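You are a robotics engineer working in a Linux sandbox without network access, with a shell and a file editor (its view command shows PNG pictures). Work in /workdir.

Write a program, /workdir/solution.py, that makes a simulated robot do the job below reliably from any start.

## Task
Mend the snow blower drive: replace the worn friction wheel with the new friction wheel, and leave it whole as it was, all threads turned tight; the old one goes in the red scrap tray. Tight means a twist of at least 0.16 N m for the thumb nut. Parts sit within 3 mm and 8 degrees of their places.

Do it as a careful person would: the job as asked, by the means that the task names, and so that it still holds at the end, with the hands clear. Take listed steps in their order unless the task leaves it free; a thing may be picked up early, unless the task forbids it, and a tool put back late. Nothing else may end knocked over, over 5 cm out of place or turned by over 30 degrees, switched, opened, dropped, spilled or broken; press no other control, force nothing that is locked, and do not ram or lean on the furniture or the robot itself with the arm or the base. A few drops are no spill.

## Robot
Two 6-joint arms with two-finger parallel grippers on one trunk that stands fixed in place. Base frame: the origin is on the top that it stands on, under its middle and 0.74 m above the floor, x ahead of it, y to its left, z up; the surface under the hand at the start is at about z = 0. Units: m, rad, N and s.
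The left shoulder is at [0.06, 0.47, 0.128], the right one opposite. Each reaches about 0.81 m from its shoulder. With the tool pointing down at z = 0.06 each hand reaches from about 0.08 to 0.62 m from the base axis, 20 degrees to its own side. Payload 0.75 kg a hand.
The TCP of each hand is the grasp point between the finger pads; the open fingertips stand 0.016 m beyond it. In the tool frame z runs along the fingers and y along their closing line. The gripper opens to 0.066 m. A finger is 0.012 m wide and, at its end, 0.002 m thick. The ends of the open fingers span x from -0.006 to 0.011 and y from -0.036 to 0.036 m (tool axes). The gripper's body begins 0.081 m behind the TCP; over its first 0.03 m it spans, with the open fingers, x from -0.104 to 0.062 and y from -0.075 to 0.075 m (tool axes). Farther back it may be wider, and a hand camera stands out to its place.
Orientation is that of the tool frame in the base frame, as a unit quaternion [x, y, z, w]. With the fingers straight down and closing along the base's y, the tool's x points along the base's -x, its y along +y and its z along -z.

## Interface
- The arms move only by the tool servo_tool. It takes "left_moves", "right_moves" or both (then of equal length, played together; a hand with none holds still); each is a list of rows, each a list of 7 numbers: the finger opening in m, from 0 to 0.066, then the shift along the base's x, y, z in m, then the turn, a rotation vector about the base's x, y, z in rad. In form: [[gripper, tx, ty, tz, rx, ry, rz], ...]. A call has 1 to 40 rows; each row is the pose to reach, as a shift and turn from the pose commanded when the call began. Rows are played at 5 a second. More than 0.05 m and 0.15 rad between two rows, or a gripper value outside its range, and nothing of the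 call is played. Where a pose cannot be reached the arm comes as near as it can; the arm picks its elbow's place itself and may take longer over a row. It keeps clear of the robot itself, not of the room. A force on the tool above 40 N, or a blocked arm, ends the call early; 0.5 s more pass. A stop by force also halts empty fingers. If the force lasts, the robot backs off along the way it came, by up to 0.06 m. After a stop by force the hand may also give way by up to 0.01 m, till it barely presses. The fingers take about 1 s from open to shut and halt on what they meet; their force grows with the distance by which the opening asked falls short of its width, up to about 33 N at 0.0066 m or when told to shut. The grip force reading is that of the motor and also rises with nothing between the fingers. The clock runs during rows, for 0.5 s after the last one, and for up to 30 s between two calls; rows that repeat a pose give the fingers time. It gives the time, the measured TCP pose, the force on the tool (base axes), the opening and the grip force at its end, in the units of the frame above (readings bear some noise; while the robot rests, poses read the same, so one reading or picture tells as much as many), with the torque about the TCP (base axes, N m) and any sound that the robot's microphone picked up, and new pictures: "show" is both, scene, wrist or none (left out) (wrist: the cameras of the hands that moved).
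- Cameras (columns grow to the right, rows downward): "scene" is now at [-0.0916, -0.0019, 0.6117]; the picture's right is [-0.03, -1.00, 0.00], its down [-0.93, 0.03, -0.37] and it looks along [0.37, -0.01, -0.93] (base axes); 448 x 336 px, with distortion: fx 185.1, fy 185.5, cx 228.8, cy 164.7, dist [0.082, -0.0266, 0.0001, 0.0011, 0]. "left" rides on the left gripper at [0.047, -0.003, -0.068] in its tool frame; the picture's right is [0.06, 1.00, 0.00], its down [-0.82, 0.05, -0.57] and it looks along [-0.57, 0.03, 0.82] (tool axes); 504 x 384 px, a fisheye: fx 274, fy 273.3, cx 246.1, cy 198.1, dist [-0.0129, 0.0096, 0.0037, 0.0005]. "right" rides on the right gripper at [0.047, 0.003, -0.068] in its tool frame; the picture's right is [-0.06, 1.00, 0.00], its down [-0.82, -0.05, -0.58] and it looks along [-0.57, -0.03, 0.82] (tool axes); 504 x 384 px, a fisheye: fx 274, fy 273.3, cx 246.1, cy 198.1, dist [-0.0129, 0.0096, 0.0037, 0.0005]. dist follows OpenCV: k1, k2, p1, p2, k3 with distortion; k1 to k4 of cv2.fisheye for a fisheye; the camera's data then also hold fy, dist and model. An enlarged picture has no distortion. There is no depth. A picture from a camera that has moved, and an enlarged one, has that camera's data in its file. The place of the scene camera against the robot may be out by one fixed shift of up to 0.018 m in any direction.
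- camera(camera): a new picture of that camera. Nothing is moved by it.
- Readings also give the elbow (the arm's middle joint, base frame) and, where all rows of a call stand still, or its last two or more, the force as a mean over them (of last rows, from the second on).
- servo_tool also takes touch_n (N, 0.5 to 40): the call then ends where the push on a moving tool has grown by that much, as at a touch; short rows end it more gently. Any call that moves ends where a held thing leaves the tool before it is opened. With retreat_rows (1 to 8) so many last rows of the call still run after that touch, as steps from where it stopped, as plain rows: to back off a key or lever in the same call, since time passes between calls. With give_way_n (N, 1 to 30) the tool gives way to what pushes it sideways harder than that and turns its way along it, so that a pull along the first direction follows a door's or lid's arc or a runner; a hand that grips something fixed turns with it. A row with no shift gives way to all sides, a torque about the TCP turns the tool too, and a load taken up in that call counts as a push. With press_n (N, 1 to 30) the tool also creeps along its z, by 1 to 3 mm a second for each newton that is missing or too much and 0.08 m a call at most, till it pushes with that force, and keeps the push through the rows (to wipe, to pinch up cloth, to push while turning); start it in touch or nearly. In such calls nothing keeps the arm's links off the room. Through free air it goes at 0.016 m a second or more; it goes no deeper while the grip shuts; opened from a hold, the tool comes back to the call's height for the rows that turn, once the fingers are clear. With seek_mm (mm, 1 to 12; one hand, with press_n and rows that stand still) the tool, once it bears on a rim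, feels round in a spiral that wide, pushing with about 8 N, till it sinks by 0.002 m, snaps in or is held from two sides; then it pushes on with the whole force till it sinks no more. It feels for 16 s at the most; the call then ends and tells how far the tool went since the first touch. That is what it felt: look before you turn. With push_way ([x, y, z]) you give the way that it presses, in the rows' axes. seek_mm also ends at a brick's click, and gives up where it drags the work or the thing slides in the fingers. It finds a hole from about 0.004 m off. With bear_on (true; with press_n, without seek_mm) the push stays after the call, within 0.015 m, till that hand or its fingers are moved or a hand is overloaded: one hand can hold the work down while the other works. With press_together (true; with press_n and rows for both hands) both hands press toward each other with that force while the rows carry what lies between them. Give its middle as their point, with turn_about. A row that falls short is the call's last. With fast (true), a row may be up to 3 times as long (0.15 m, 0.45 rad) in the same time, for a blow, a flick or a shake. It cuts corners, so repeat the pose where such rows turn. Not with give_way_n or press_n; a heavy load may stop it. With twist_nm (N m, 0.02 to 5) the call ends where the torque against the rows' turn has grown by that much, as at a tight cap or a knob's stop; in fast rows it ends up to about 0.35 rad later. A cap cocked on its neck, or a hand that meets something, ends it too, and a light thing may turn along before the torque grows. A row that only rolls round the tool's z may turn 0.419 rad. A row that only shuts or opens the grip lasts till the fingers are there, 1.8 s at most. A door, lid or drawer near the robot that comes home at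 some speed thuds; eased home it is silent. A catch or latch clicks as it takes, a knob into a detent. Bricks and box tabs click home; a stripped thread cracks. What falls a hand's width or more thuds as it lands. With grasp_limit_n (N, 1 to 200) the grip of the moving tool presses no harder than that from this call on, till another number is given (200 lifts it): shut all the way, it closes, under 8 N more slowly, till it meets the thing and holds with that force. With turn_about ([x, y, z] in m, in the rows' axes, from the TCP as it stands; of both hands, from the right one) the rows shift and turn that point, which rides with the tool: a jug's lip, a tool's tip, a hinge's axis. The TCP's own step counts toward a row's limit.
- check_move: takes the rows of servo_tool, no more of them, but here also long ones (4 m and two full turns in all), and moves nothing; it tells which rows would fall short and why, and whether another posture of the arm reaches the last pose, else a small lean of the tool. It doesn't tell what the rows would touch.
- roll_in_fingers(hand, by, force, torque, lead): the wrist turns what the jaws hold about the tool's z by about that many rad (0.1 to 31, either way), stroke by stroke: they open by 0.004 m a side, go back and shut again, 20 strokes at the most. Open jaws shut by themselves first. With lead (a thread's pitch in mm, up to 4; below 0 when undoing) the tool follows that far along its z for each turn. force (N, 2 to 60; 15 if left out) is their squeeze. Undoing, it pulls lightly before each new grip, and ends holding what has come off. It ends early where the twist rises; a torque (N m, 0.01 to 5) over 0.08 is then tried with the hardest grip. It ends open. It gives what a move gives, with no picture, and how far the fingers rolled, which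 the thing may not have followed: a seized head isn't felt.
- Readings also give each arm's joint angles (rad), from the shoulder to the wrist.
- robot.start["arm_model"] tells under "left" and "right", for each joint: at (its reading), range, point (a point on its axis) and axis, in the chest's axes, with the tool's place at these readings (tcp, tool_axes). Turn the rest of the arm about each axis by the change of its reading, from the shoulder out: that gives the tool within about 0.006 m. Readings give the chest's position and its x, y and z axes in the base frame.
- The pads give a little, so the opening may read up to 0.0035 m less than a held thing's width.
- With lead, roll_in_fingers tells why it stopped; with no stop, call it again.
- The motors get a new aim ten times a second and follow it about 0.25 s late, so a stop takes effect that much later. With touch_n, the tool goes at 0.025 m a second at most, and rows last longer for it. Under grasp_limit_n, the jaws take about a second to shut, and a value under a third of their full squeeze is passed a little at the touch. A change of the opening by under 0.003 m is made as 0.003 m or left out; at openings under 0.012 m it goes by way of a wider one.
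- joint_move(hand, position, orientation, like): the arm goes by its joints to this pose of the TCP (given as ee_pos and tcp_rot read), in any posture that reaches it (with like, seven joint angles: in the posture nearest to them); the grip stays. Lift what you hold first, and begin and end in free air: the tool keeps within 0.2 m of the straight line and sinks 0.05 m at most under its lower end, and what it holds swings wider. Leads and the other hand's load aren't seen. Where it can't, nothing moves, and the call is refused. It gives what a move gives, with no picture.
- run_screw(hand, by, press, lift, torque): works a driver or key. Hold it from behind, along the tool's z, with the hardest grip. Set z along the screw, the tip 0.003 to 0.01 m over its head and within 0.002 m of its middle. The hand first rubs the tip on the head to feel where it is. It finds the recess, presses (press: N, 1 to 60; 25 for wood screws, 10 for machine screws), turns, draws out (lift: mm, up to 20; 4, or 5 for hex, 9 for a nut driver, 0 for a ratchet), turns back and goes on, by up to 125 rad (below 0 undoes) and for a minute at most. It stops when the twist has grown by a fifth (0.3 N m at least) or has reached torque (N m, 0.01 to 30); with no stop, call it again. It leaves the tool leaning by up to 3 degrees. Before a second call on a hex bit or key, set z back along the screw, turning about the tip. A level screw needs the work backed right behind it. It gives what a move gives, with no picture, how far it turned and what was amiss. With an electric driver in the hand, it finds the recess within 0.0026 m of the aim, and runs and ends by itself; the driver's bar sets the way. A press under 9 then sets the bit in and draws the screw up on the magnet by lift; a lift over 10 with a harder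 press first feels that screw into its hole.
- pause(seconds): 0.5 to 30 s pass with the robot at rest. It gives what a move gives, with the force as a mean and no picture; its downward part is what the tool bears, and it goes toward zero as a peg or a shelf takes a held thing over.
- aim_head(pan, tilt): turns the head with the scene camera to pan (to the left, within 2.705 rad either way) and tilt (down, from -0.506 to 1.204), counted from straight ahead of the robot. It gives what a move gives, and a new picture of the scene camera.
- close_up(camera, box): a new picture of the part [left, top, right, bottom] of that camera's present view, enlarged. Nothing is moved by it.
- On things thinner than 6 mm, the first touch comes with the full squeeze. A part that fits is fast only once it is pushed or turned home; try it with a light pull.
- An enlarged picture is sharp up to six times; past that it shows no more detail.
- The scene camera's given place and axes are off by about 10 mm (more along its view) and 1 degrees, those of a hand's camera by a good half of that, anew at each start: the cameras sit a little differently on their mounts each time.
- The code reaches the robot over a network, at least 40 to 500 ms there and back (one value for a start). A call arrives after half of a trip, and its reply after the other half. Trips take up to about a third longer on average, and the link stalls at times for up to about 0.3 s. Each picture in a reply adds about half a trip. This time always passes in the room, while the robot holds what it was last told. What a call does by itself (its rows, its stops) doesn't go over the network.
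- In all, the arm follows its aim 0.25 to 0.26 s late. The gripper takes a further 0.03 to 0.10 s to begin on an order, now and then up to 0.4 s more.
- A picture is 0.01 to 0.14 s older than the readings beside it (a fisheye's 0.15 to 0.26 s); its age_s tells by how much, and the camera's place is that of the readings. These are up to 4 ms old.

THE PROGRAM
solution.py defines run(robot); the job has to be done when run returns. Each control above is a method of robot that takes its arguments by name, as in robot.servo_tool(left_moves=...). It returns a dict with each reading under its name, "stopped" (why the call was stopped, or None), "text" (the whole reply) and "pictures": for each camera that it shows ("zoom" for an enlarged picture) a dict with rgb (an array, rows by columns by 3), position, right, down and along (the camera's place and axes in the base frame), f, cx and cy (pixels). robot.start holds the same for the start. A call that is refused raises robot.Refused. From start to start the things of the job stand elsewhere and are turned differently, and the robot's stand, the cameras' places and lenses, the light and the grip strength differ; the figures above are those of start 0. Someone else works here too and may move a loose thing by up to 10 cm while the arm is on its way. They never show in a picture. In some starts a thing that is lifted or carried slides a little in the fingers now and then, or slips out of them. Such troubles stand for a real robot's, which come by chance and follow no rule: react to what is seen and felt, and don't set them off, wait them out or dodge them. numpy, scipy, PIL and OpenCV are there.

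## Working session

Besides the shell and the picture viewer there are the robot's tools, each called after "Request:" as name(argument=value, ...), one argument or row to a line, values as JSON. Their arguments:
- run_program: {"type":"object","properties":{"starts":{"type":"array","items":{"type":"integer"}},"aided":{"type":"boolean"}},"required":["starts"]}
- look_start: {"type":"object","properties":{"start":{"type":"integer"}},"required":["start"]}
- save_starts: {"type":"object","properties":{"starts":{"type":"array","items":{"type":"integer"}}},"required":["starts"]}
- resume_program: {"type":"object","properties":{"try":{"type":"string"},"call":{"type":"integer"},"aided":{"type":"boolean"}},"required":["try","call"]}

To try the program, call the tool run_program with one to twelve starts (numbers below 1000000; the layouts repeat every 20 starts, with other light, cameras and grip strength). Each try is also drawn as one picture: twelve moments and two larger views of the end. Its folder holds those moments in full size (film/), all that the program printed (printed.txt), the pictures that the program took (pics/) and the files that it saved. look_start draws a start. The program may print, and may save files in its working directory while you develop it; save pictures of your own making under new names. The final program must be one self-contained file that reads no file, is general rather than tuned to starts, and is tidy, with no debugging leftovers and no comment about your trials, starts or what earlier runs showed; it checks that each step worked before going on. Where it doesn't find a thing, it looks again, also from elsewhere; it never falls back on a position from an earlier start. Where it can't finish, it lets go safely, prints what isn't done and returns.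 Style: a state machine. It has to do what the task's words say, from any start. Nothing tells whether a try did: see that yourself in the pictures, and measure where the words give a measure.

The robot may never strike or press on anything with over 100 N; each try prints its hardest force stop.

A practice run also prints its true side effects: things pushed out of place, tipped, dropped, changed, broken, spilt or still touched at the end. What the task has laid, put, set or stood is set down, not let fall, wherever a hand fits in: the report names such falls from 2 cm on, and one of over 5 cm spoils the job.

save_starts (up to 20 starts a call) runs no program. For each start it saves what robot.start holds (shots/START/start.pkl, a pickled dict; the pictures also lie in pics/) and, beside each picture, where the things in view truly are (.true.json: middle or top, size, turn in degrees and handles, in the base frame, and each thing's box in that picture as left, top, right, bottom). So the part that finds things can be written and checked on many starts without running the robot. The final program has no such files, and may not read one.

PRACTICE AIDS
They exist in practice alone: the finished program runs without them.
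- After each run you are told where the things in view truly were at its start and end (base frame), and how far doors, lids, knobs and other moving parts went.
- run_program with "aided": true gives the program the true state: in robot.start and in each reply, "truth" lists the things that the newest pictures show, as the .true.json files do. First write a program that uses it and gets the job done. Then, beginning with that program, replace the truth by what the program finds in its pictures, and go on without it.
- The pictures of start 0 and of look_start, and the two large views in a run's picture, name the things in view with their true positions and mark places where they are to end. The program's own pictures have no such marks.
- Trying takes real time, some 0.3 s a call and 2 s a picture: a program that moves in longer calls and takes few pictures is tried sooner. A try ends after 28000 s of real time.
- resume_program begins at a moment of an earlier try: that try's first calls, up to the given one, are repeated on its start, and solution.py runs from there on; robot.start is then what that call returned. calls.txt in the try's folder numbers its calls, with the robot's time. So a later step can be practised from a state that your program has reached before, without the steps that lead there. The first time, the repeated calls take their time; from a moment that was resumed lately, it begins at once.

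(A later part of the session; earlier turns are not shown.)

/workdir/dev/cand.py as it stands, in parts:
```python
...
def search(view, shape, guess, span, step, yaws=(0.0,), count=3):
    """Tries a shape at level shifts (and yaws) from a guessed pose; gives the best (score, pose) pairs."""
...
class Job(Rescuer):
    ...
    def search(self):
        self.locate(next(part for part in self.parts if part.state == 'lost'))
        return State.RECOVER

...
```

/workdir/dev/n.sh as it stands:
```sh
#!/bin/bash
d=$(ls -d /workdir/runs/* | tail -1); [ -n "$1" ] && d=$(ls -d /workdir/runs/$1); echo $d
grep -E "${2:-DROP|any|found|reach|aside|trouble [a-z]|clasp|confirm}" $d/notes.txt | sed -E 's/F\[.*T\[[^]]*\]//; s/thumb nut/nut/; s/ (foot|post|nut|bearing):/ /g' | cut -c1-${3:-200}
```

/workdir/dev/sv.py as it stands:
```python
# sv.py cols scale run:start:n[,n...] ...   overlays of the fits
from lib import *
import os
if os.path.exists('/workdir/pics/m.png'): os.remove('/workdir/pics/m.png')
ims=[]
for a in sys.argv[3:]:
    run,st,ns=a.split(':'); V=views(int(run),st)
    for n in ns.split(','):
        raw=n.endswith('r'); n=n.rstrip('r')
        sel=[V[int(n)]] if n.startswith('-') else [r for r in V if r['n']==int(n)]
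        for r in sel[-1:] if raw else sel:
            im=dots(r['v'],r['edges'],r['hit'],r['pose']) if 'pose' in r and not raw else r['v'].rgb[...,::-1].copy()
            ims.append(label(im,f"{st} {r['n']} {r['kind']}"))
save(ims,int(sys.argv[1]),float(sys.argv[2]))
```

```bash
cd /workdir/dev && grep -E "^803 trouble \[" ../runs/070_start301/notes.txt | cut -c1-420; ./n.sh 070_start301 "any|found|reach|aside|confirm|trouble #" 170 | awk '$1>=905' | head -24; python3 sv.py 2 1.0 070:301:$(./n.sh 070_start301 " any " | awk '$1>=905{print $1}' | uniq | head -2 | paste -sd,)
```

```text
803 trouble [('new frict', [0.29, -0.001, 0.062], 0), ('clamp pla', [0.289, 0.0, 0.061], 0), ('thumb nut', [0.325, -0.019, 0.07], 90), ('thumb nut', [0.323, 0.463, 0.017], 0), ('thumb nut', [0.265, -0.043, 0.073], 0), ('ball bear', [0.272, -0.064, 0.012], 19), ('worn fric', [0.279, 0.269, 0.016], 0)]
906 confirm bearing 0.94 [0.1,-0.1,-0.1]
906 confirm nut 0.03 [-0.1,0.0,-0.9]
906 trouble #  w65.9  
909 any l 0.24 0.25 0.23 0.25 x[3.7,1.2,2.8,0.8,-0.0,0.0] n63 mid[327.8,-14.7,90.4] tilt22 dir-122 [([0.325, -0.018, 0.07], -38.0, 90)]
909 any l 0.89 1.00 0.58 0.83 x[2.5,0.2,-0.4,-1.0,-1.4,0.0] n44 mid[314.3,-29.0,69.4] tilt75 dir-139 [([0.325, -0.018, 0.07], -38.0, 90)]
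909 found nut astray [314.3,-29.0,69.4] tilt 75 raised 0.0 [([0.325, -0.018, 0.07], -38.0, 90)]
910 reach nut right hd -160 lean -30 slide 0.000 cost 21.1
919 any r 0.99 0.92 0.95 1.00 x[-4.2,1.3,0.8,-10.5,6.8,0.0] n69 mid[313.2,-26.6,73.7] tilt82 dir-128 [([0.325, -0.018, 0.07], -38.0, 90)]
922 trouble #  w42.7 row 5 (right hand): the force on the tool passed its limit at 40 N (th ['stops so far: 1, the hardest at 40 N']
924 reach nut right hd 10 lean 30 slide 0.000 cost 23.1
929 any r 1.00 0.92 1.00 1.00 x[0.5,-1.1,1.4,0.5,8.9,0.0] n67 mid[314.6,-29.2,73.4] tilt91 dir-129 [([0.325, -0.018, 0.07], -38.0, 90)]
932 trouble #  w42.9 row 3 (right hand): the force on the tool passed its limit at 43 N (th ['stops so far: 2, the hardest at 43 N']
934 reach nut right hd 130 lean 30 slide 0.000 cost 22.5
937 any r 0.98 0.92 1.00 0.96 x[0.3,0.0,0.2,0.3,0.5,-0.0] n66 mid[315.0,-28.9,73.1] tilt91 dir-130 [([0.325, -0.018, 0.07], -38.0, 90)]
940 trouble #  w42.9 row 3 (right hand): the force on the tool passed its limit at 41 N (th ['stops so far: 3, the hardest at 43 N']
942 reach nut right hd 120 lean 30 slide 0.000 cost 24.8
945 any r 1.00 0.92 1.00 1.00 x[0.2,-0.1,0.8,-0.8,0.2,-0.0] n67 mid[314.9,-28.9,73.0] tilt92 dir-129 [([0.325, -0.018, 0.07], -38.0, 90)]
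948 trouble #  w42.9 row 3 (right hand): the force on the tool passed its limit at 44 N (th ['stops so far: 4, the hardest at 44 N']
950 reach nut right hd 120 lean 30 slide 0.000 cost 26.4
953 any r 0.98 0.92 1.00 0.96 x[-0.0,-0.1,0.7,0.3,-0.3,0.0] n66 mid[315.0,-28.9,73.0] tilt91 dir-129 [([0.325, -0.018, 0.07], -38.0, 90)]
956 trouble #  w42.9 row 3 (right hand): the force on the tool passed its limit at 43 N (th ['stops so far: 5, the hardest at 44 N']
```

View /workdir/pics/m.png

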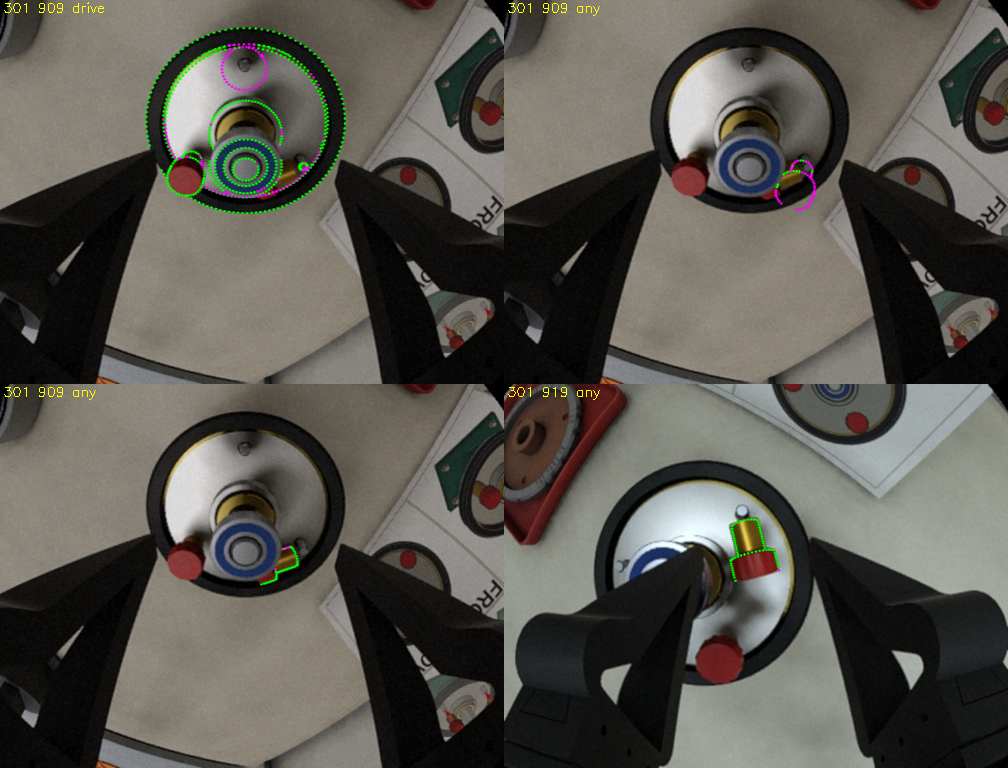

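```bash
cd /workdir/runs && for d in $(ls -d 0[4-6]*_start*); do [ -f $d/notes.txt ] || continue; grep -E " found " $d/notes.txt | awk -v d=$d '{print d, $0}' ; done | python3 -c "
import sys,re
n=0;seen=set()
for l in sys.stdin:
    m=re.search(r'(astray|lying|fitted) \[([-\d.]+),([-\d.]+),([-\d.]+)\] tilt (\d+)',l)
    if m and float(m[4])>45:
        k=(l.split()[0],m[1],round(float(m[2])/20),round(float(m[3])/20))
        if k not in seen: print(l.strip()[:150]); seen.add(k)
"; echo; echo runs: $(ls 0[4-6]*_start*/notes.txt | wc -l) nutslips: $(cat 0[4-6]*_start*/notes.txt | grep -c "trouble the thumb nut slipped") bearing: $(cat 0[4-6]*_start*/notes.txt | grep -c "trouble the bearing slipped")
```

```text
049_start75 367 found worn wheel fitted [293.5,54.9,66.0] tilt 1 raised 0.0 [([0.29, 0.049, 0.062], -90.0, 0)]
051_start71 341 found clamp plate fitted [235.2,-0.1,64.9] tilt 0 raised 0.0 [([0.24, 0.0, 0.061], -90.0, 0)]
051_start71 360 found clamp plate astray [237.6,4.0,84.0] tilt 2 raised 0.0 [([0.243, 0.003, 0.08], -90.0, 6)]
051_start74 334 found clamp plate fitted [285.7,-48.0,65.6] tilt 0 raised 0.0 [([0.29, -0.05, 0.061], -90.0, 0)]
055_start79 500 found bearing astray [267.1,-128.3,65.9] tilt 19 raised 0.0 [([0.267, -0.132, 0.069], -92.0, 23)]
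055_start79 553 found thumb nut astray [292.5,-113.0,73.5] tilt 75 raised 0.0 [([0.286, -0.122, 0.07], -114.0, 69)]
055_start79 642 found bearing astray [279.4,-148.9,69.5] tilt 1 raised 0.0 [([0.28, -0.153, 0.07], -130.0, 0)]
055_start79 790 found thumb nut astray [257.5,-62.9,73.8] tilt 81 raised 0.0 [([0.264, -0.073, 0.068], 19.0, 77)]
055_start79 850 found bearing astray [237.4,-94.0,119.8] tilt 21 raised 0.0 [([0.238, -0.099, 0.121], 132.0, 23)]
055_start79 1017 found thumb nut astray [275.8,-115.3,71.7] tilt 78 raised 0.0 [([0.286, -0.115, 0.068], -83.0, 77)]
058_start117 367 found worn wheel fitted [200.9,-48.1,66.4] tilt 0 raised 0.0 [([0.19, -0.05, 0.062], -90.0, 0)]
059_start158 341 found clamp plate fitted [237.9,0.5,64.4] tilt 0 raised -0.0 [([0.24, -0.001, 0.061], -90.0, 0)]

runs: 102 nutslips: 12 bearing: 7
```

Request:
run_program(
  starts=[324,325,326,327,328,329,330,331,332,333,334,335],
  aided=true,
)

```text
start 324: the program ran to its end; ended at 1641 s after 843 calls; force stops 0; side effects: none; picture: runs/071_start324/film.png
truly, at the start (base frame, m): new friction wheel middle [0.192, -0.284, 0.012], turned -155.0 degrees; clamp plate middle [0.24, 0.0, 0.061], turned -90.0 degrees; thumb nut middle [0.29, 0.0, 0.073], turned -90.0 degrees; thumb nut middle [0.215, 0.043, 0.073], turned -90.0 degrees; thumb nut middle [0.215, -0.043, 0.073], turned -90.0 degrees; ball bearing middle [0.24, 0.0, 0.111], turned -90.0 degrees; worn friction wheel middle [0.24, 0.0, 0.062], turned -90.0 degrees; scrap top [0.23, 0.27, 0.004], turned -90.0 degrees; leaflet middle [0.463, 0.149, 0.133], turned -88.0 degrees; red scrap tray middle [0.23, 0.27, 0.013], turned -90.0 degrees
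truly, at the end (base frame, m): new friction wheel middle [0.24, -0.001, 0.062], turned -90.0 degrees; clamp plate middle [0.24, 0.0, 0.061], turned -90.0 degrees; thumb nut middle [0.29, 0.0, 0.073], turned -122.0 degrees; thumb nut middle [0.215, 0.043, 0.073], turned -126.0 degrees; thumb nut middle [0.215, -0.043, 0.073], turned -97.0 degrees; ball bearing middle [0.24, 0.0, 0.111], turned -86.0 degrees; worn friction wheel middle [0.23, 0.272, 0.016], turned -107.0 degrees; scrap top [0.23, 0.27, 0.004], turned -90.0 degrees; red scrap tray middle [0.23, 0.27, 0.013], turned -90.0 degrees; leaflet middle [0.463, 0.149, 0.133], turned -88.0 degrees
The new friction wheel is on, the drive is whole and tight, and the worn wheel is in the scrap tray.

start 325: the program ran to its end; ended at 1624 s after 903 calls; force stops 0; side effects: none; picture: runs/071_start325/film.png
truly, at the start (base frame, m): new friction wheel middle [0.147, -0.174, 0.012], turned -158.0 degrees; clamp plate middle [0.29, 0.05, 0.061], turned -90.0 degrees; thumb nut middle [0.34, 0.05, 0.073], turned -90.0 degrees; thumb nut middle [0.265, 0.093, 0.073], turned -90.0 degrees; thumb nut middle [0.265, 0.007, 0.073], turned -90.0 degrees; ball bearing middle [0.29, 0.05, 0.111], turned -90.0 degrees; worn friction wheel middle [0.29, 0.05, 0.062], turned -90.0 degrees; scrap top [0.28, 0.32, 0.004], turned -90.0 degrees; red scrap tray middle [0.28, 0.32, 0.013], turned -90.0 degrees; leaflet middle [0.552, 0.269, 0.133], turned -89.0 degrees
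truly, at the end (base frame, m): new friction wheel middle [0.291, 0.05, 0.062], turned 150.0 degrees; clamp plate middle [0.29, 0.049, 0.061], turned -91.0 degrees; thumb nut middle [0.34, 0.05, 0.073], turned 53.0 degrees; thumb nut middle [0.265, 0.093, 0.073], turned -132.0 degrees; thumb nut middle [0.265, 0.007, 0.073], turned -115.0 degrees; ball bearing middle [0.29, 0.05, 0.111], turned -89.0 degrees; worn friction wheel middle [0.282, 0.321, 0.016], turned -29.0 degrees; scrap top [0.28, 0.32, 0.004], turned -90.0 degrees; red scrap tray middle [0.28, 0.32, 0.013], turned -90.0 degrees; leaflet middle [0.552, 0.269, 0.133], turned -89.0 degrees
While trying to put the new wheel on: the new wheel slipped out of the fingers.
    416 servo<move<rise<lift_clear<fetch<take<mount_disc
The new friction wheel is on, the drive is whole and tight, and the worn wheel is in the scrap tray.

start 326: the program ran to its end; ended at 1763 s after 864 calls; force stops 0; side effects: none; picture: runs/071_start326/film.png
truly, at the start (base frame, m): new friction wheel middle [0.193, -0.207, 0.012], turned -52.0 degrees; clamp plate middle [0.24, 0.0, 0.061], turned -90.0 degrees; thumb nut middle [0.29, 0.0, 0.073], turned -90.0 degrees; thumb nut middle [0.215, 0.043, 0.073], turned -90.0 degrees; thumb nut middle [0.215, -0.043, 0.073], turned -90.0 degrees; ball bearing middle [0.24, 0.0, 0.111], turned -90.0 degrees; worn friction wheel middle [0.24, 0.0, 0.062], turned -90.0 degrees; scrap top [0.23, 0.27, 0.004], turned -90.0 degrees; leaflet middle [0.483, 0.251, 0.133], turned -86.0 degrees; red scrap tray middle [0.23, 0.27, 0.013], turned -90.0 degrees
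truly, at the end (base frame, m): new friction wheel middle [0.24, 0.001, 0.062], turned -90.0 degrees; clamp plate middle [0.24, 0.0, 0.061], turned -89.0 degrees; thumb nut middle [0.29, 0.0, 0.073], turned -134.0 degrees; thumb nut middle [0.215, 0.043, 0.073], turned -175.0 degrees; thumb nut middle [0.215, -0.043, 0.073], turned -112.0 degrees; ball bearing middle [0.24, 0.0, 0.111], turned -91.0 degrees; worn friction wheel middle [0.229, 0.272, 0.016], turned -99.0 degrees; scrap top [0.23, 0.27, 0.004], turned -90.0 degrees; red scrap tray middle [0.23, 0.27, 0.013], turned -90.0 degrees; leaflet middle [0.483, 0.251, 0.133], turned -86.0 degrees
The new friction wheel is on, the drive is whole and tight, and the worn wheel is in the scrap tray.

start 327: the program ran to its end; ended at 1532 s after 880 calls; force stops 0; side effects: none; picture: runs/071_start327/film.png
truly, at the start (base frame, m): new friction wheel middle [0.236, -0.288, 0.012], turned 33.0 degrees; clamp plate middle [0.29, 0.0, 0.061], turned -90.0 degrees; thumb nut middle [0.34, 0.0, 0.073], turned -90.0 degrees; thumb nut middle [0.265, 0.043, 0.073], turned -90.0 degrees; thumb nut middle [0.265, -0.043, 0.073], turned -90.0 degrees; ball bearing middle [0.29, 0.0, 0.111], turned -90.0 degrees; worn friction wheel middle [0.29, 0.0, 0.062], turned -90.0 degrees; scrap top [0.28, 0.27, 0.004], turned -90.0 degrees; leaflet middle [0.507, 0.214, 0.133], turned -86.0 degrees; red scrap tray middle [0.28, 0.27, 0.013], turned -90.0 degrees
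truly, at the end (base frame, m): new friction wheel middle [0.29, -0.001, 0.062], turned 30.0 degrees; clamp plate middle [0.29, 0.0, 0.061], turned -91.0 degrees; thumb nut middle [0.34, 0.0, 0.073], turned 178.0 degrees; thumb nut middle [0.265, 0.043, 0.073], turned -131.0 degrees; thumb nut middle [0.265, -0.043, 0.073], turned -115.0 degrees; ball bearing middle [0.29, 0.0, 0.111], turned -89.0 degrees; worn friction wheel middle [0.276, 0.267, 0.016], turned -122.0 degrees; scrap top [0.28, 0.27, 0.004], turned -90.0 degrees; red scrap tray middle [0.28, 0.27, 0.013], turned -90.0 degrees; leaflet middle [0.507, 0.214, 0.133], turned -86.0 degrees
The new friction wheel is on, the drive is whole and tight, and the worn wheel is in the scrap tray.

start 328: the program ran to its end; ended at 1547 s after 873 calls; force stops 0; side effects: none; picture: runs/071_start328/film.png
truly, at the start (base frame, m): new friction wheel middle [0.335, -0.183, 0.012], turned -32.0 degrees; clamp plate middle [0.19, -0.05, 0.061], turned -90.0 degrees; thumb nut middle [0.24, -0.05, 0.073], turned -90.0 degrees; thumb nut middle [0.165, -0.007, 0.073], turned -90.0 degrees; thumb nut middle [0.165, -0.093, 0.073], turned -90.0 degrees; ball bearing middle [0.19, -0.05, 0.111], turned -90.0 degrees; worn friction wheel middle [0.19, -0.05, 0.062], turned -90.0 degrees; scrap top [0.18, 0.22, 0.004], turned -90.0 degrees; leaflet middle [0.425, 0.247, 0.133], turned -81.0 degrees; red scrap tray middle [0.18, 0.22, 0.013], turned -90.0 degrees
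truly, at the end (base frame, m): new friction wheel middle [0.19, -0.05, 0.062], turned 30.0 degrees; clamp plate middle [0.191, -0.05, 0.061], turned -90.0 degrees; thumb nut middle [0.24, -0.05, 0.073], turned 134.0 degrees; thumb nut middle [0.165, -0.007, 0.073], turned -55.0 degrees; thumb nut middle [0.165, -0.093, 0.073], turned -108.0 degrees; ball bearing middle [0.19, -0.05, 0.111], turned -94.0 degrees; worn friction wheel middle [0.182, 0.22, 0.016], turned 172.0 degrees; scrap top [0.18, 0.22, 0.004], turned -90.0 degrees; leaflet middle [0.425, 0.247, 0.133], turned -81.0 degrees; red scrap tray middle [0.18, 0.22, 0.013], turned -90.0 degrees
The new friction wheel is on, the drive is whole and tight, and the worn wheel is in the scrap tray.

start 329: the program ran to its end; ended at 1603 s after 906 calls; force stops 0; side effects: none; picture: runs/071_start329/film.png
truly, at the start (base frame, m): new friction wheel middle [0.207, -0.291, 0.012], turned -125.0 degrees; clamp plate middle [0.29, 0.05, 0.061], turned -90.0 degrees; thumb nut middle [0.34, 0.05, 0.073], turned -90.0 degrees; thumb nut middle [0.265, 0.093, 0.073], turned -90.0 degrees; thumb nut middle [0.265, 0.007, 0.073], turned -90.0 degrees; ball bearing middle [0.29, 0.05, 0.111], turned -90.0 degrees; worn friction wheel middle [0.29, 0.05, 0.062], turned -90.0 degrees; scrap top [0.28, 0.32, 0.004], turned -90.0 degrees; red scrap tray middle [0.28, 0.32, 0.013], turned -90.0 degrees; leaflet middle [0.54, 0.29, 0.133], turned -89.0 degrees
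truly, at the end (base frame, m): new friction wheel middle [0.29, 0.049, 0.062], turned -90.0 degrees; clamp plate middle [0.29, 0.049, 0.061], turned -90.0 degrees; thumb nut middle [0.34, 0.05, 0.073], turned 12.0 degrees; thumb nut middle [0.265, 0.093, 0.073], turned -136.0 degrees; thumb nut middle [0.265, 0.007, 0.073], turned -98.0 degrees; ball bearing middle [0.29, 0.05, 0.111], turned -96.0 degrees; worn friction wheel middle [0.276, 0.319, 0.016], turned -111.0 degrees; scrap top [0.28, 0.32, 0.004], turned -90.0 degrees; red scrap tray middle [0.28, 0.32, 0.013], turned -90.0 degrees; leaflet middle [0.54, 0.29, 0.133], turned -89.0 degrees
While trying to put the clamp plate on: the clamp plate slipped out of the fingers.
    459 servo<move<rise<lift_clear<fetch<take<mount_disc
The new friction wheel is on, the drive is whole and tight, and the worn wheel is in the scrap tray.

start 330: the program ran to its end; ended at 1595 s after 914 calls; force stops 0; side effects: none; picture: runs/071_start330/film.png
truly, at the start (base frame, m): new friction wheel middle [0.088, -0.245, 0.012], turned 174.0 degrees; clamp plate middle [0.24, 0.0, 0.061], turned -90.0 degrees; thumb nut middle [0.29, 0.0, 0.073], turned -90.0 degrees; thumb nut middle [0.215, 0.043, 0.073], turned -90.0 degrees; thumb nut middle [0.215, -0.043, 0.073], turned -90.0 degrees; ball bearing middle [0.24, 0.0, 0.111], turned -90.0 degrees; worn friction wheel middle [0.24, 0.0, 0.062], turned -90.0 degrees; scrap top [0.23, 0.27, 0.004], turned -90.0 degrees; leaflet middle [0.478, 0.259, 0.133], turned -87.0 degrees; red scrap tray middle [0.23, 0.27, 0.013], turned -90.0 degrees
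truly, at the end (base frame, m): new friction wheel middle [0.24, 0.0, 0.062], turned 150.0 degrees; clamp plate middle [0.241, 0.0, 0.061], turned -90.0 degrees; thumb nut middle [0.29, 0.0, 0.073], turned 169.0 degrees; thumb nut middle [0.215, 0.043, 0.073], turned -110.0 degrees; thumb nut middle [0.215, -0.043, 0.073], turned -99.0 degrees; ball bearing middle [0.24, 0.0, 0.111], turned -91.0 degrees; worn friction wheel middle [0.232, 0.271, 0.016], turned -70.0 degrees; scrap top [0.23, 0.27, 0.004], turned -90.0 degrees; red scrap tray middle [0.23, 0.27, 0.013], turned -90.0 degrees; leaflet middle [0.478, 0.259, 0.133], turned -87.0 degrees
While trying to screw the thumb nuts on tight: the thumb nut slipped out of the fingers.
    713 servo<move<rise<travel<bring_over<place_nut
While trying to put the bearing on: the bearing slipped out of the fingers.
    827 servo<move<rise<travel<bring_over<slip_on
While trying to put the bearing on: the bearing slipped out of the fingers.
    847 servo<move<rise<lift_clear<fetch<take<slip_on
The new friction wheel is on, the drive is whole and tight, and the worn wheel is in the scrap tray.

start 331: the program ran to its end; ended at 1718 s after 890 calls; force stops 0; side effects: none; picture: runs/071_start331/film.png
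truly, at the start (base frame, m): new friction wheel middle [0.218, -0.355, 0.012], turned -75.0 degrees; clamp plate middle [0.24, 0.0, 0.061], turned -90.0 degrees; thumb nut middle [0.29, 0.0, 0.073], turned -90.0 degrees; thumb nut middle [0.215, 0.043, 0.073], turned -90.0 degrees; thumb nut middle [0.215, -0.043, 0.073], turned -90.0 degrees; ball bearing middle [0.24, 0.0, 0.111], turned -90.0 degrees; worn friction wheel middle [0.24, 0.0, 0.062], turned -90.0 degrees; scrap top [0.23, 0.27, 0.004], turned -90.0 degrees; leaflet middle [0.503, 0.316, 0.133], turned -89.0 degrees; red scrap tray middle [0.23, 0.27, 0.013], turned -90.0 degrees
truly, at the end (base frame, m): new friction wheel middle [0.24, 0.0, 0.062], turned -90.0 degrees; clamp plate middle [0.24, 0.0, 0.061], turned -89.0 degrees; thumb nut middle [0.29, 0.0, 0.073], turned 156.0 degrees; thumb nut middle [0.215, 0.043, 0.073], turned -43.0 degrees; thumb nut middle [0.215, -0.043, 0.073], turned -120.0 degrees; ball bearing middle [0.24, 0.0, 0.111], turned -91.0 degrees; worn friction wheel middle [0.228, 0.268, 0.016], turned -90.0 degrees; scrap top [0.23, 0.27, 0.004], turned -90.0 degrees; leaflet middle [0.503, 0.316, 0.133], turned -89.0 degrees; red scrap tray middle [0.23, 0.27, 0.013], turned -90.0 degrees
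While trying to screw the thumb nuts on tight: the thumb nut has moved.
    602 fetch<place_nut
While trying to screw the thumb nuts on tight: the thumb nut is not where it was.
    609 fetch<place_nut
The new friction wheel is on, the drive is whole and tight, and the worn wheel is in the scrap tray.

start 332: the program ran to its end; ended at 1691 s after 891 calls; force stops 0; side effects: none; picture: runs/071_start332/film.png
truly, at the start (base frame, m): new friction wheel middle [0.222, -0.208, 0.012], turned 115.0 degrees; clamp plate middle [0.34, -0.05, 0.061], turned -90.0 degrees; thumb nut middle [0.39, -0.05, 0.073], turned -90.0 degrees; thumb nut middle [0.315, -0.007, 0.073], turned -90.0 degrees; thumb nut middle [0.315, -0.093, 0.073], turned -90.0 degrees; ball bearing middle [0.34, -0.05, 0.111], turned -90.0 degrees; worn friction wheel middle [0.34, -0.05, 0.062], turned -90.0 degrees; scrap top [0.33, 0.22, 0.004], turned -90.0 degrees; red scrap tray middle [0.33, 0.22, 0.013], turned -90.0 degrees; leaflet middle [0.585, 0.123, 0.133], turned -97.0 degrees
truly, at the end (base frame, m): new friction wheel middle [0.341, -0.049, 0.062], turned 150.0 degrees; clamp plate middle [0.341, -0.05, 0.061], turned -90.0 degrees; thumb nut middle [0.39, -0.05, 0.073], turned 178.0 degrees; thumb nut middle [0.315, -0.007, 0.073], turned -163.0 degrees; thumb nut middle [0.315, -0.093, 0.073], turned -125.0 degrees; ball bearing middle [0.34, -0.05, 0.111], turned -90.0 degrees; worn friction wheel middle [0.33, 0.22, 0.016], turned -71.0 degrees; scrap top [0.33, 0.22, 0.004], turned -90.0 degrees; red scrap tray middle [0.33, 0.22, 0.013], turned -90.0 degrees
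The new friction wheel is on, the drive is whole and tight, and the worn wheel is in the scrap tray.

start 333: the program ran to its end; ended at 1600 s after 891 calls; force stops 0; side effects: none; picture: runs/071_start333/film.png
truly, at the start (base frame, m): new friction wheel middle [0.235, -0.223, 0.012], turned -36.0 degrees; clamp plate middle [0.29, 0.05, 0.061], turned -90.0 degrees; thumb nut middle [0.34, 0.05, 0.073], turned -90.0 degrees; thumb nut middle [0.265, 0.093, 0.073], turned -90.0 degrees; thumb nut middle [0.265, 0.007, 0.073], turned -90.0 degrees; ball bearing middle [0.29, 0.05, 0.111], turned -90.0 degrees; worn friction wheel middle [0.29, 0.05, 0.062], turned -90.0 degrees; scrap top [0.28, 0.32, 0.004], turned -90.0 degrees; red scrap tray middle [0.28, 0.32, 0.013], turned -90.0 degrees; leaflet middle [0.532, 0.342, 0.133], turned -80.0 degrees
truly, at the end (base frame, m): new friction wheel middle [0.29, 0.05, 0.062], turned 151.0 degrees; clamp plate middle [0.289, 0.049, 0.061], turned 150.0 degrees; thumb nut middle [0.34, 0.05, 0.073], turned -15.0 degrees; thumb nut middle [0.265, 0.093, 0.073], turned -134.0 degrees; thumb nut middle [0.265, 0.007, 0.073], turned -120.0 degrees; ball bearing middle [0.29, 0.05, 0.111], turned -96.0 degrees; worn friction wheel middle [0.278, 0.319, 0.016], turned -111.0 degrees; scrap top [0.28, 0.32, 0.004], turned -90.0 degrees; red scrap tray middle [0.28, 0.32, 0.013], turned -90.0 degrees; leaflet middle [0.532, 0.342, 0.133], turned -80.0 degrees
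While trying to lift the clamp plate off: the clamp plate slipped out of the fingers.
    322 servo<move<rise<lift_off<take<take_off
While trying to lift the clamp plate off: the clamp plate slipped out of the fingers.
    350 servo<move<go<travel<set_down<park<take_off
The new friction wheel is on, the drive is whole and tight, and the worn wheel is in the scrap tray.

start 334: the program ran to its end; ended at 1531 s after 857 calls; force stops 0; side effects: none; picture: runs/071_start334/film.png
truly, at the start (base frame, m): new friction wheel middle [0.279, -0.272, 0.012], turned -32.0 degrees; clamp plate middle [0.29, -0.05, 0.061], turned -90.0 degrees; thumb nut middle [0.34, -0.05, 0.073], turned -90.0 degrees; thumb nut middle [0.265, -0.007, 0.073], turned -90.0 degrees; thumb nut middle [0.265, -0.093, 0.073], turned -90.0 degrees; ball bearing middle [0.29, -0.05, 0.111], turned -90.0 degrees; worn friction wheel middle [0.29, -0.05, 0.062], turned -90.0 degrees; scrap top [0.28, 0.22, 0.004], turned -90.0 degrees; red scrap tray middle [0.28, 0.22, 0.013], turned -90.0 degrees; leaflet middle [0.524, 0.121, 0.133], turned -93.0 degrees
truly, at the end (base frame, m): new friction wheel middle [0.29, -0.05, 0.062], turned 31.0 degrees; clamp plate middle [0.29, -0.05, 0.061], turned -89.0 degrees; thumb nut middle [0.34, -0.05, 0.073], turned -117.0 degrees; thumb nut middle [0.265, -0.007, 0.073], turned -160.0 degrees; thumb nut middle [0.265, -0.093, 0.073], turned -127.0 degrees; ball bearing middle [0.29, -0.05, 0.111], turned -93.0 degrees; worn friction wheel middle [0.283, 0.22, 0.016], turned -59.0 degrees; scrap top [0.28, 0.22, 0.004], turned -90.0 degrees; red scrap tray middle [0.28, 0.22, 0.013], turned -90.0 degrees
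The new friction wheel is on, the drive is whole and tight, and the worn wheel is in the scrap tray.

start 335: the program ran to its end; ended at 1606 s after 884 calls; force stops 0; side effects: none; picture: runs/071_start335/film.png
truly, at the start (base frame, m): new friction wheel middle [0.137, -0.295, 0.012], turned -136.0 degrees; clamp plate middle [0.29, 0.05, 0.061], turned -90.0 degrees; thumb nut middle [0.34, 0.05, 0.073], turned -90.0 degrees; thumb nut middle [0.265, 0.093, 0.073], turned -90.0 degrees; thumb nut middle [0.265, 0.007, 0.073], turned -90.0 degrees; ball bearing middle [0.29, 0.05, 0.111], turned -90.0 degrees; worn friction wheel middle [0.29, 0.05, 0.062], turned -90.0 degrees; scrap top [0.28, 0.32, 0.004], turned -90.0 degrees; red scrap tray middle [0.28, 0.32, 0.013], turned -90.0 degrees; leaflet middle [0.511, 0.388, 0.133], turned -93.0 degrees
truly, at the end (base frame, m): new friction wheel middle [0.29, 0.05, 0.062], turned 31.0 degrees; clamp plate middle [0.29, 0.05, 0.061], turned -89.0 degrees; thumb nut middle [0.34, 0.05, 0.073], turned 47.0 degrees; thumb nut middle [0.265, 0.093, 0.073], turned -124.0 degrees; thumb nut middle [0.265, 0.007, 0.073], turned -115.0 degrees; ball bearing middle [0.29, 0.05, 0.111], turned -79.0 degrees; worn friction wheel middle [0.281, 0.322, 0.016], turned -49.0 degrees; scrap top [0.28, 0.32, 0.004], turned -90.0 degrees; leaflet middle [0.511, 0.388, 0.133], turned -93.0 degrees; red scrap tray middle [0.28, 0.32, 0.013], turned -90.0 degrees
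The new friction wheel is on, the drive is whole and tight, and the worn wheel is in the scrap tray.
```

```bash
cd /workdir/dev && ./final.sh && cp ../solution.py final_v6.py && cp p*.py bak5/ && diff final_v5.py final_v6.py | grep -E '^>' | cut -c1-130; grep -nE "open\(|pickle|truth|import " ../solution.py; md5sum ../solution.py
```

```text
1935 ../solution.py
unused: ['fit_bearing', 'fit_plate', 'fit_wheel', 'give_up', 'inspect', 'lift_plate', 'pull_bearing', 'push_bearing', 'recover', 'retrieve', 'scrap_wheel', 'screw_nuts', 'survey', 'undo_nuts']
ends {'hand'}
>     return (np.clip(score / 0.3, -1, 1) * seen).sum(1) / np.maximum(seen.sum(1), max(1, 0.6 * len(e)))
> MARGINS = ((0.035, 0.125, 0.04), (0.03, 0.1, 0.025), (0.025, 0.08, 0.01), (0.018, 0.06, 0.005))
>     def draw_out(self, hand):
>         """Draws the fingers, with what they hold, out from under the drive's rim if they are there."""
>         if hand.height < 0.05:
>             outward = (carry(hand.tool, PAD) - self.drive[:3, 3]) * (1, 1, 0)
>             overlap = (hand.held or self.bearing).radius + self.new.radius + 0.008 - norm(outward)
>             if overlap > 0:
>                 hand.move(moved(hand.tool, overlap * unit(outward) + 0.006 * UP), step=0.006, exact=True)
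> 
>         """Lifts a part that was just grasped a little."""
>         self.draw_out(hand)
> SLIDE, SLIDE_HEIGHT = 0.035, 0.012
> def backed(tool, way):
>     """A tool pose drawn back on the level, away from its heading."""
>     return moved(tool, way * np.cross(UP, tool[:3, 1]))
> 
> 
>         """Looks for a part round a point of the table, if a hand can safely get over it or near."""
>         safe = GRID[(self.room[1] > 0.08) & (np.abs(GRID[..., 1]) < abs(hand.shoulder[1]) + 0.15)]
>         lookout = safe[np.argmin(norm(safe - point))]
>         if norm(lookout - point) > 0.08 or hand.spare(pose(pointing_down(0), lookout + 0.17 * UP)) < -0.07:
>         view = self.look_at(hand, lookout, 0.17)
>         return self.fit_anyhow(view, part, self.restings(view, part, lookout, 0.3))
>     def squeeze(self, hand, part, tool):
>         """How tight it is for the open fingers to slide in from behind to a tool pose under the drive's rim;
>         infinite if they cannot."""
>         local = inverse(self.drive) @ moved(backed(tool, -0.002), SLIDE_HEIGHT * UP)
>         met = self.drive_shape(without=part).hides(carry(local, part.gripper), backed(local, 10)[:3, 3]).sum()
>         return 3 * met if met <= 2 and hand.spare(tool) > 0 else np.inf
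> 
>         """The hand, heading and lean for a part that lies astray, and how far the fingers slide in to get under
>         the drive's rim. At best they let it be stood upright at once, and where there is ample room."""
>         cramped = {hand: not self.free_spot(hand, part, MARGINS[:1]) for hand in self.hands}
> 
>             hand, tool, slide = way[0], part.tool(part.pose, *way[1:3]), way[3]
>             if abs(tool[2, 1]) > (0.4 if slide else 0.2) or not LEANS[0] < lean < LEANS[1]:
>             return (self.strain(hand, part, backed(tool, slide), 0.06) + 2 * abs(lean) + 10 * abs(tool[2, 1])
>                     + 3 * abs(righting) + 4 * (not LEANS[0] < righting < LEANS[1]) + 3 * cramped[hand]
>                     + (self.squeeze(hand, part, tool) if slide else 0))
> 
>         for slide, shares in ((0, (0, 0.5, -0.5, 1, -1, -1.5)), (SLIDE, (-0.5, -1, -1.25, -1.5))):
>             best = min(((hand, heading, share * PICK_LEAN, slide) for hand in self.hands for heading in HEADINGS
>                         for share in shares), key=cost)
>             if np.isfinite(cost(best)):
>                 return best
>         part.lose(part.pose)
>         raise Trouble(f'the {part.name} lies out of reach')
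>         hand, heading, lean, slide = self.reach_for(part)
>             self.travel(hand, moved(backed(part.tool(part.pose, heading, lean), slide), height * UP))
>         hand.go(hand.eased(moved(backed(tool, slide), 0.026 * UP)))
>         hand.approach(moved(backed(tool, slide), 0.018 * UP))
>         if slide:
>             hand.go(moved(tool, SLIDE_HEIGHT * UP), step=0.006)
>             self.draw_out(hand)
10:from collections import Counter
11:from contextlib import suppress
12:from enum import Enum
13:from itertools import chain, islice
15:import cv2
16:import numpy as np
17:from scipy.spatial.transform import Rotation
058a162502dca57086bb4cab91e90d58  ../solution.py
```

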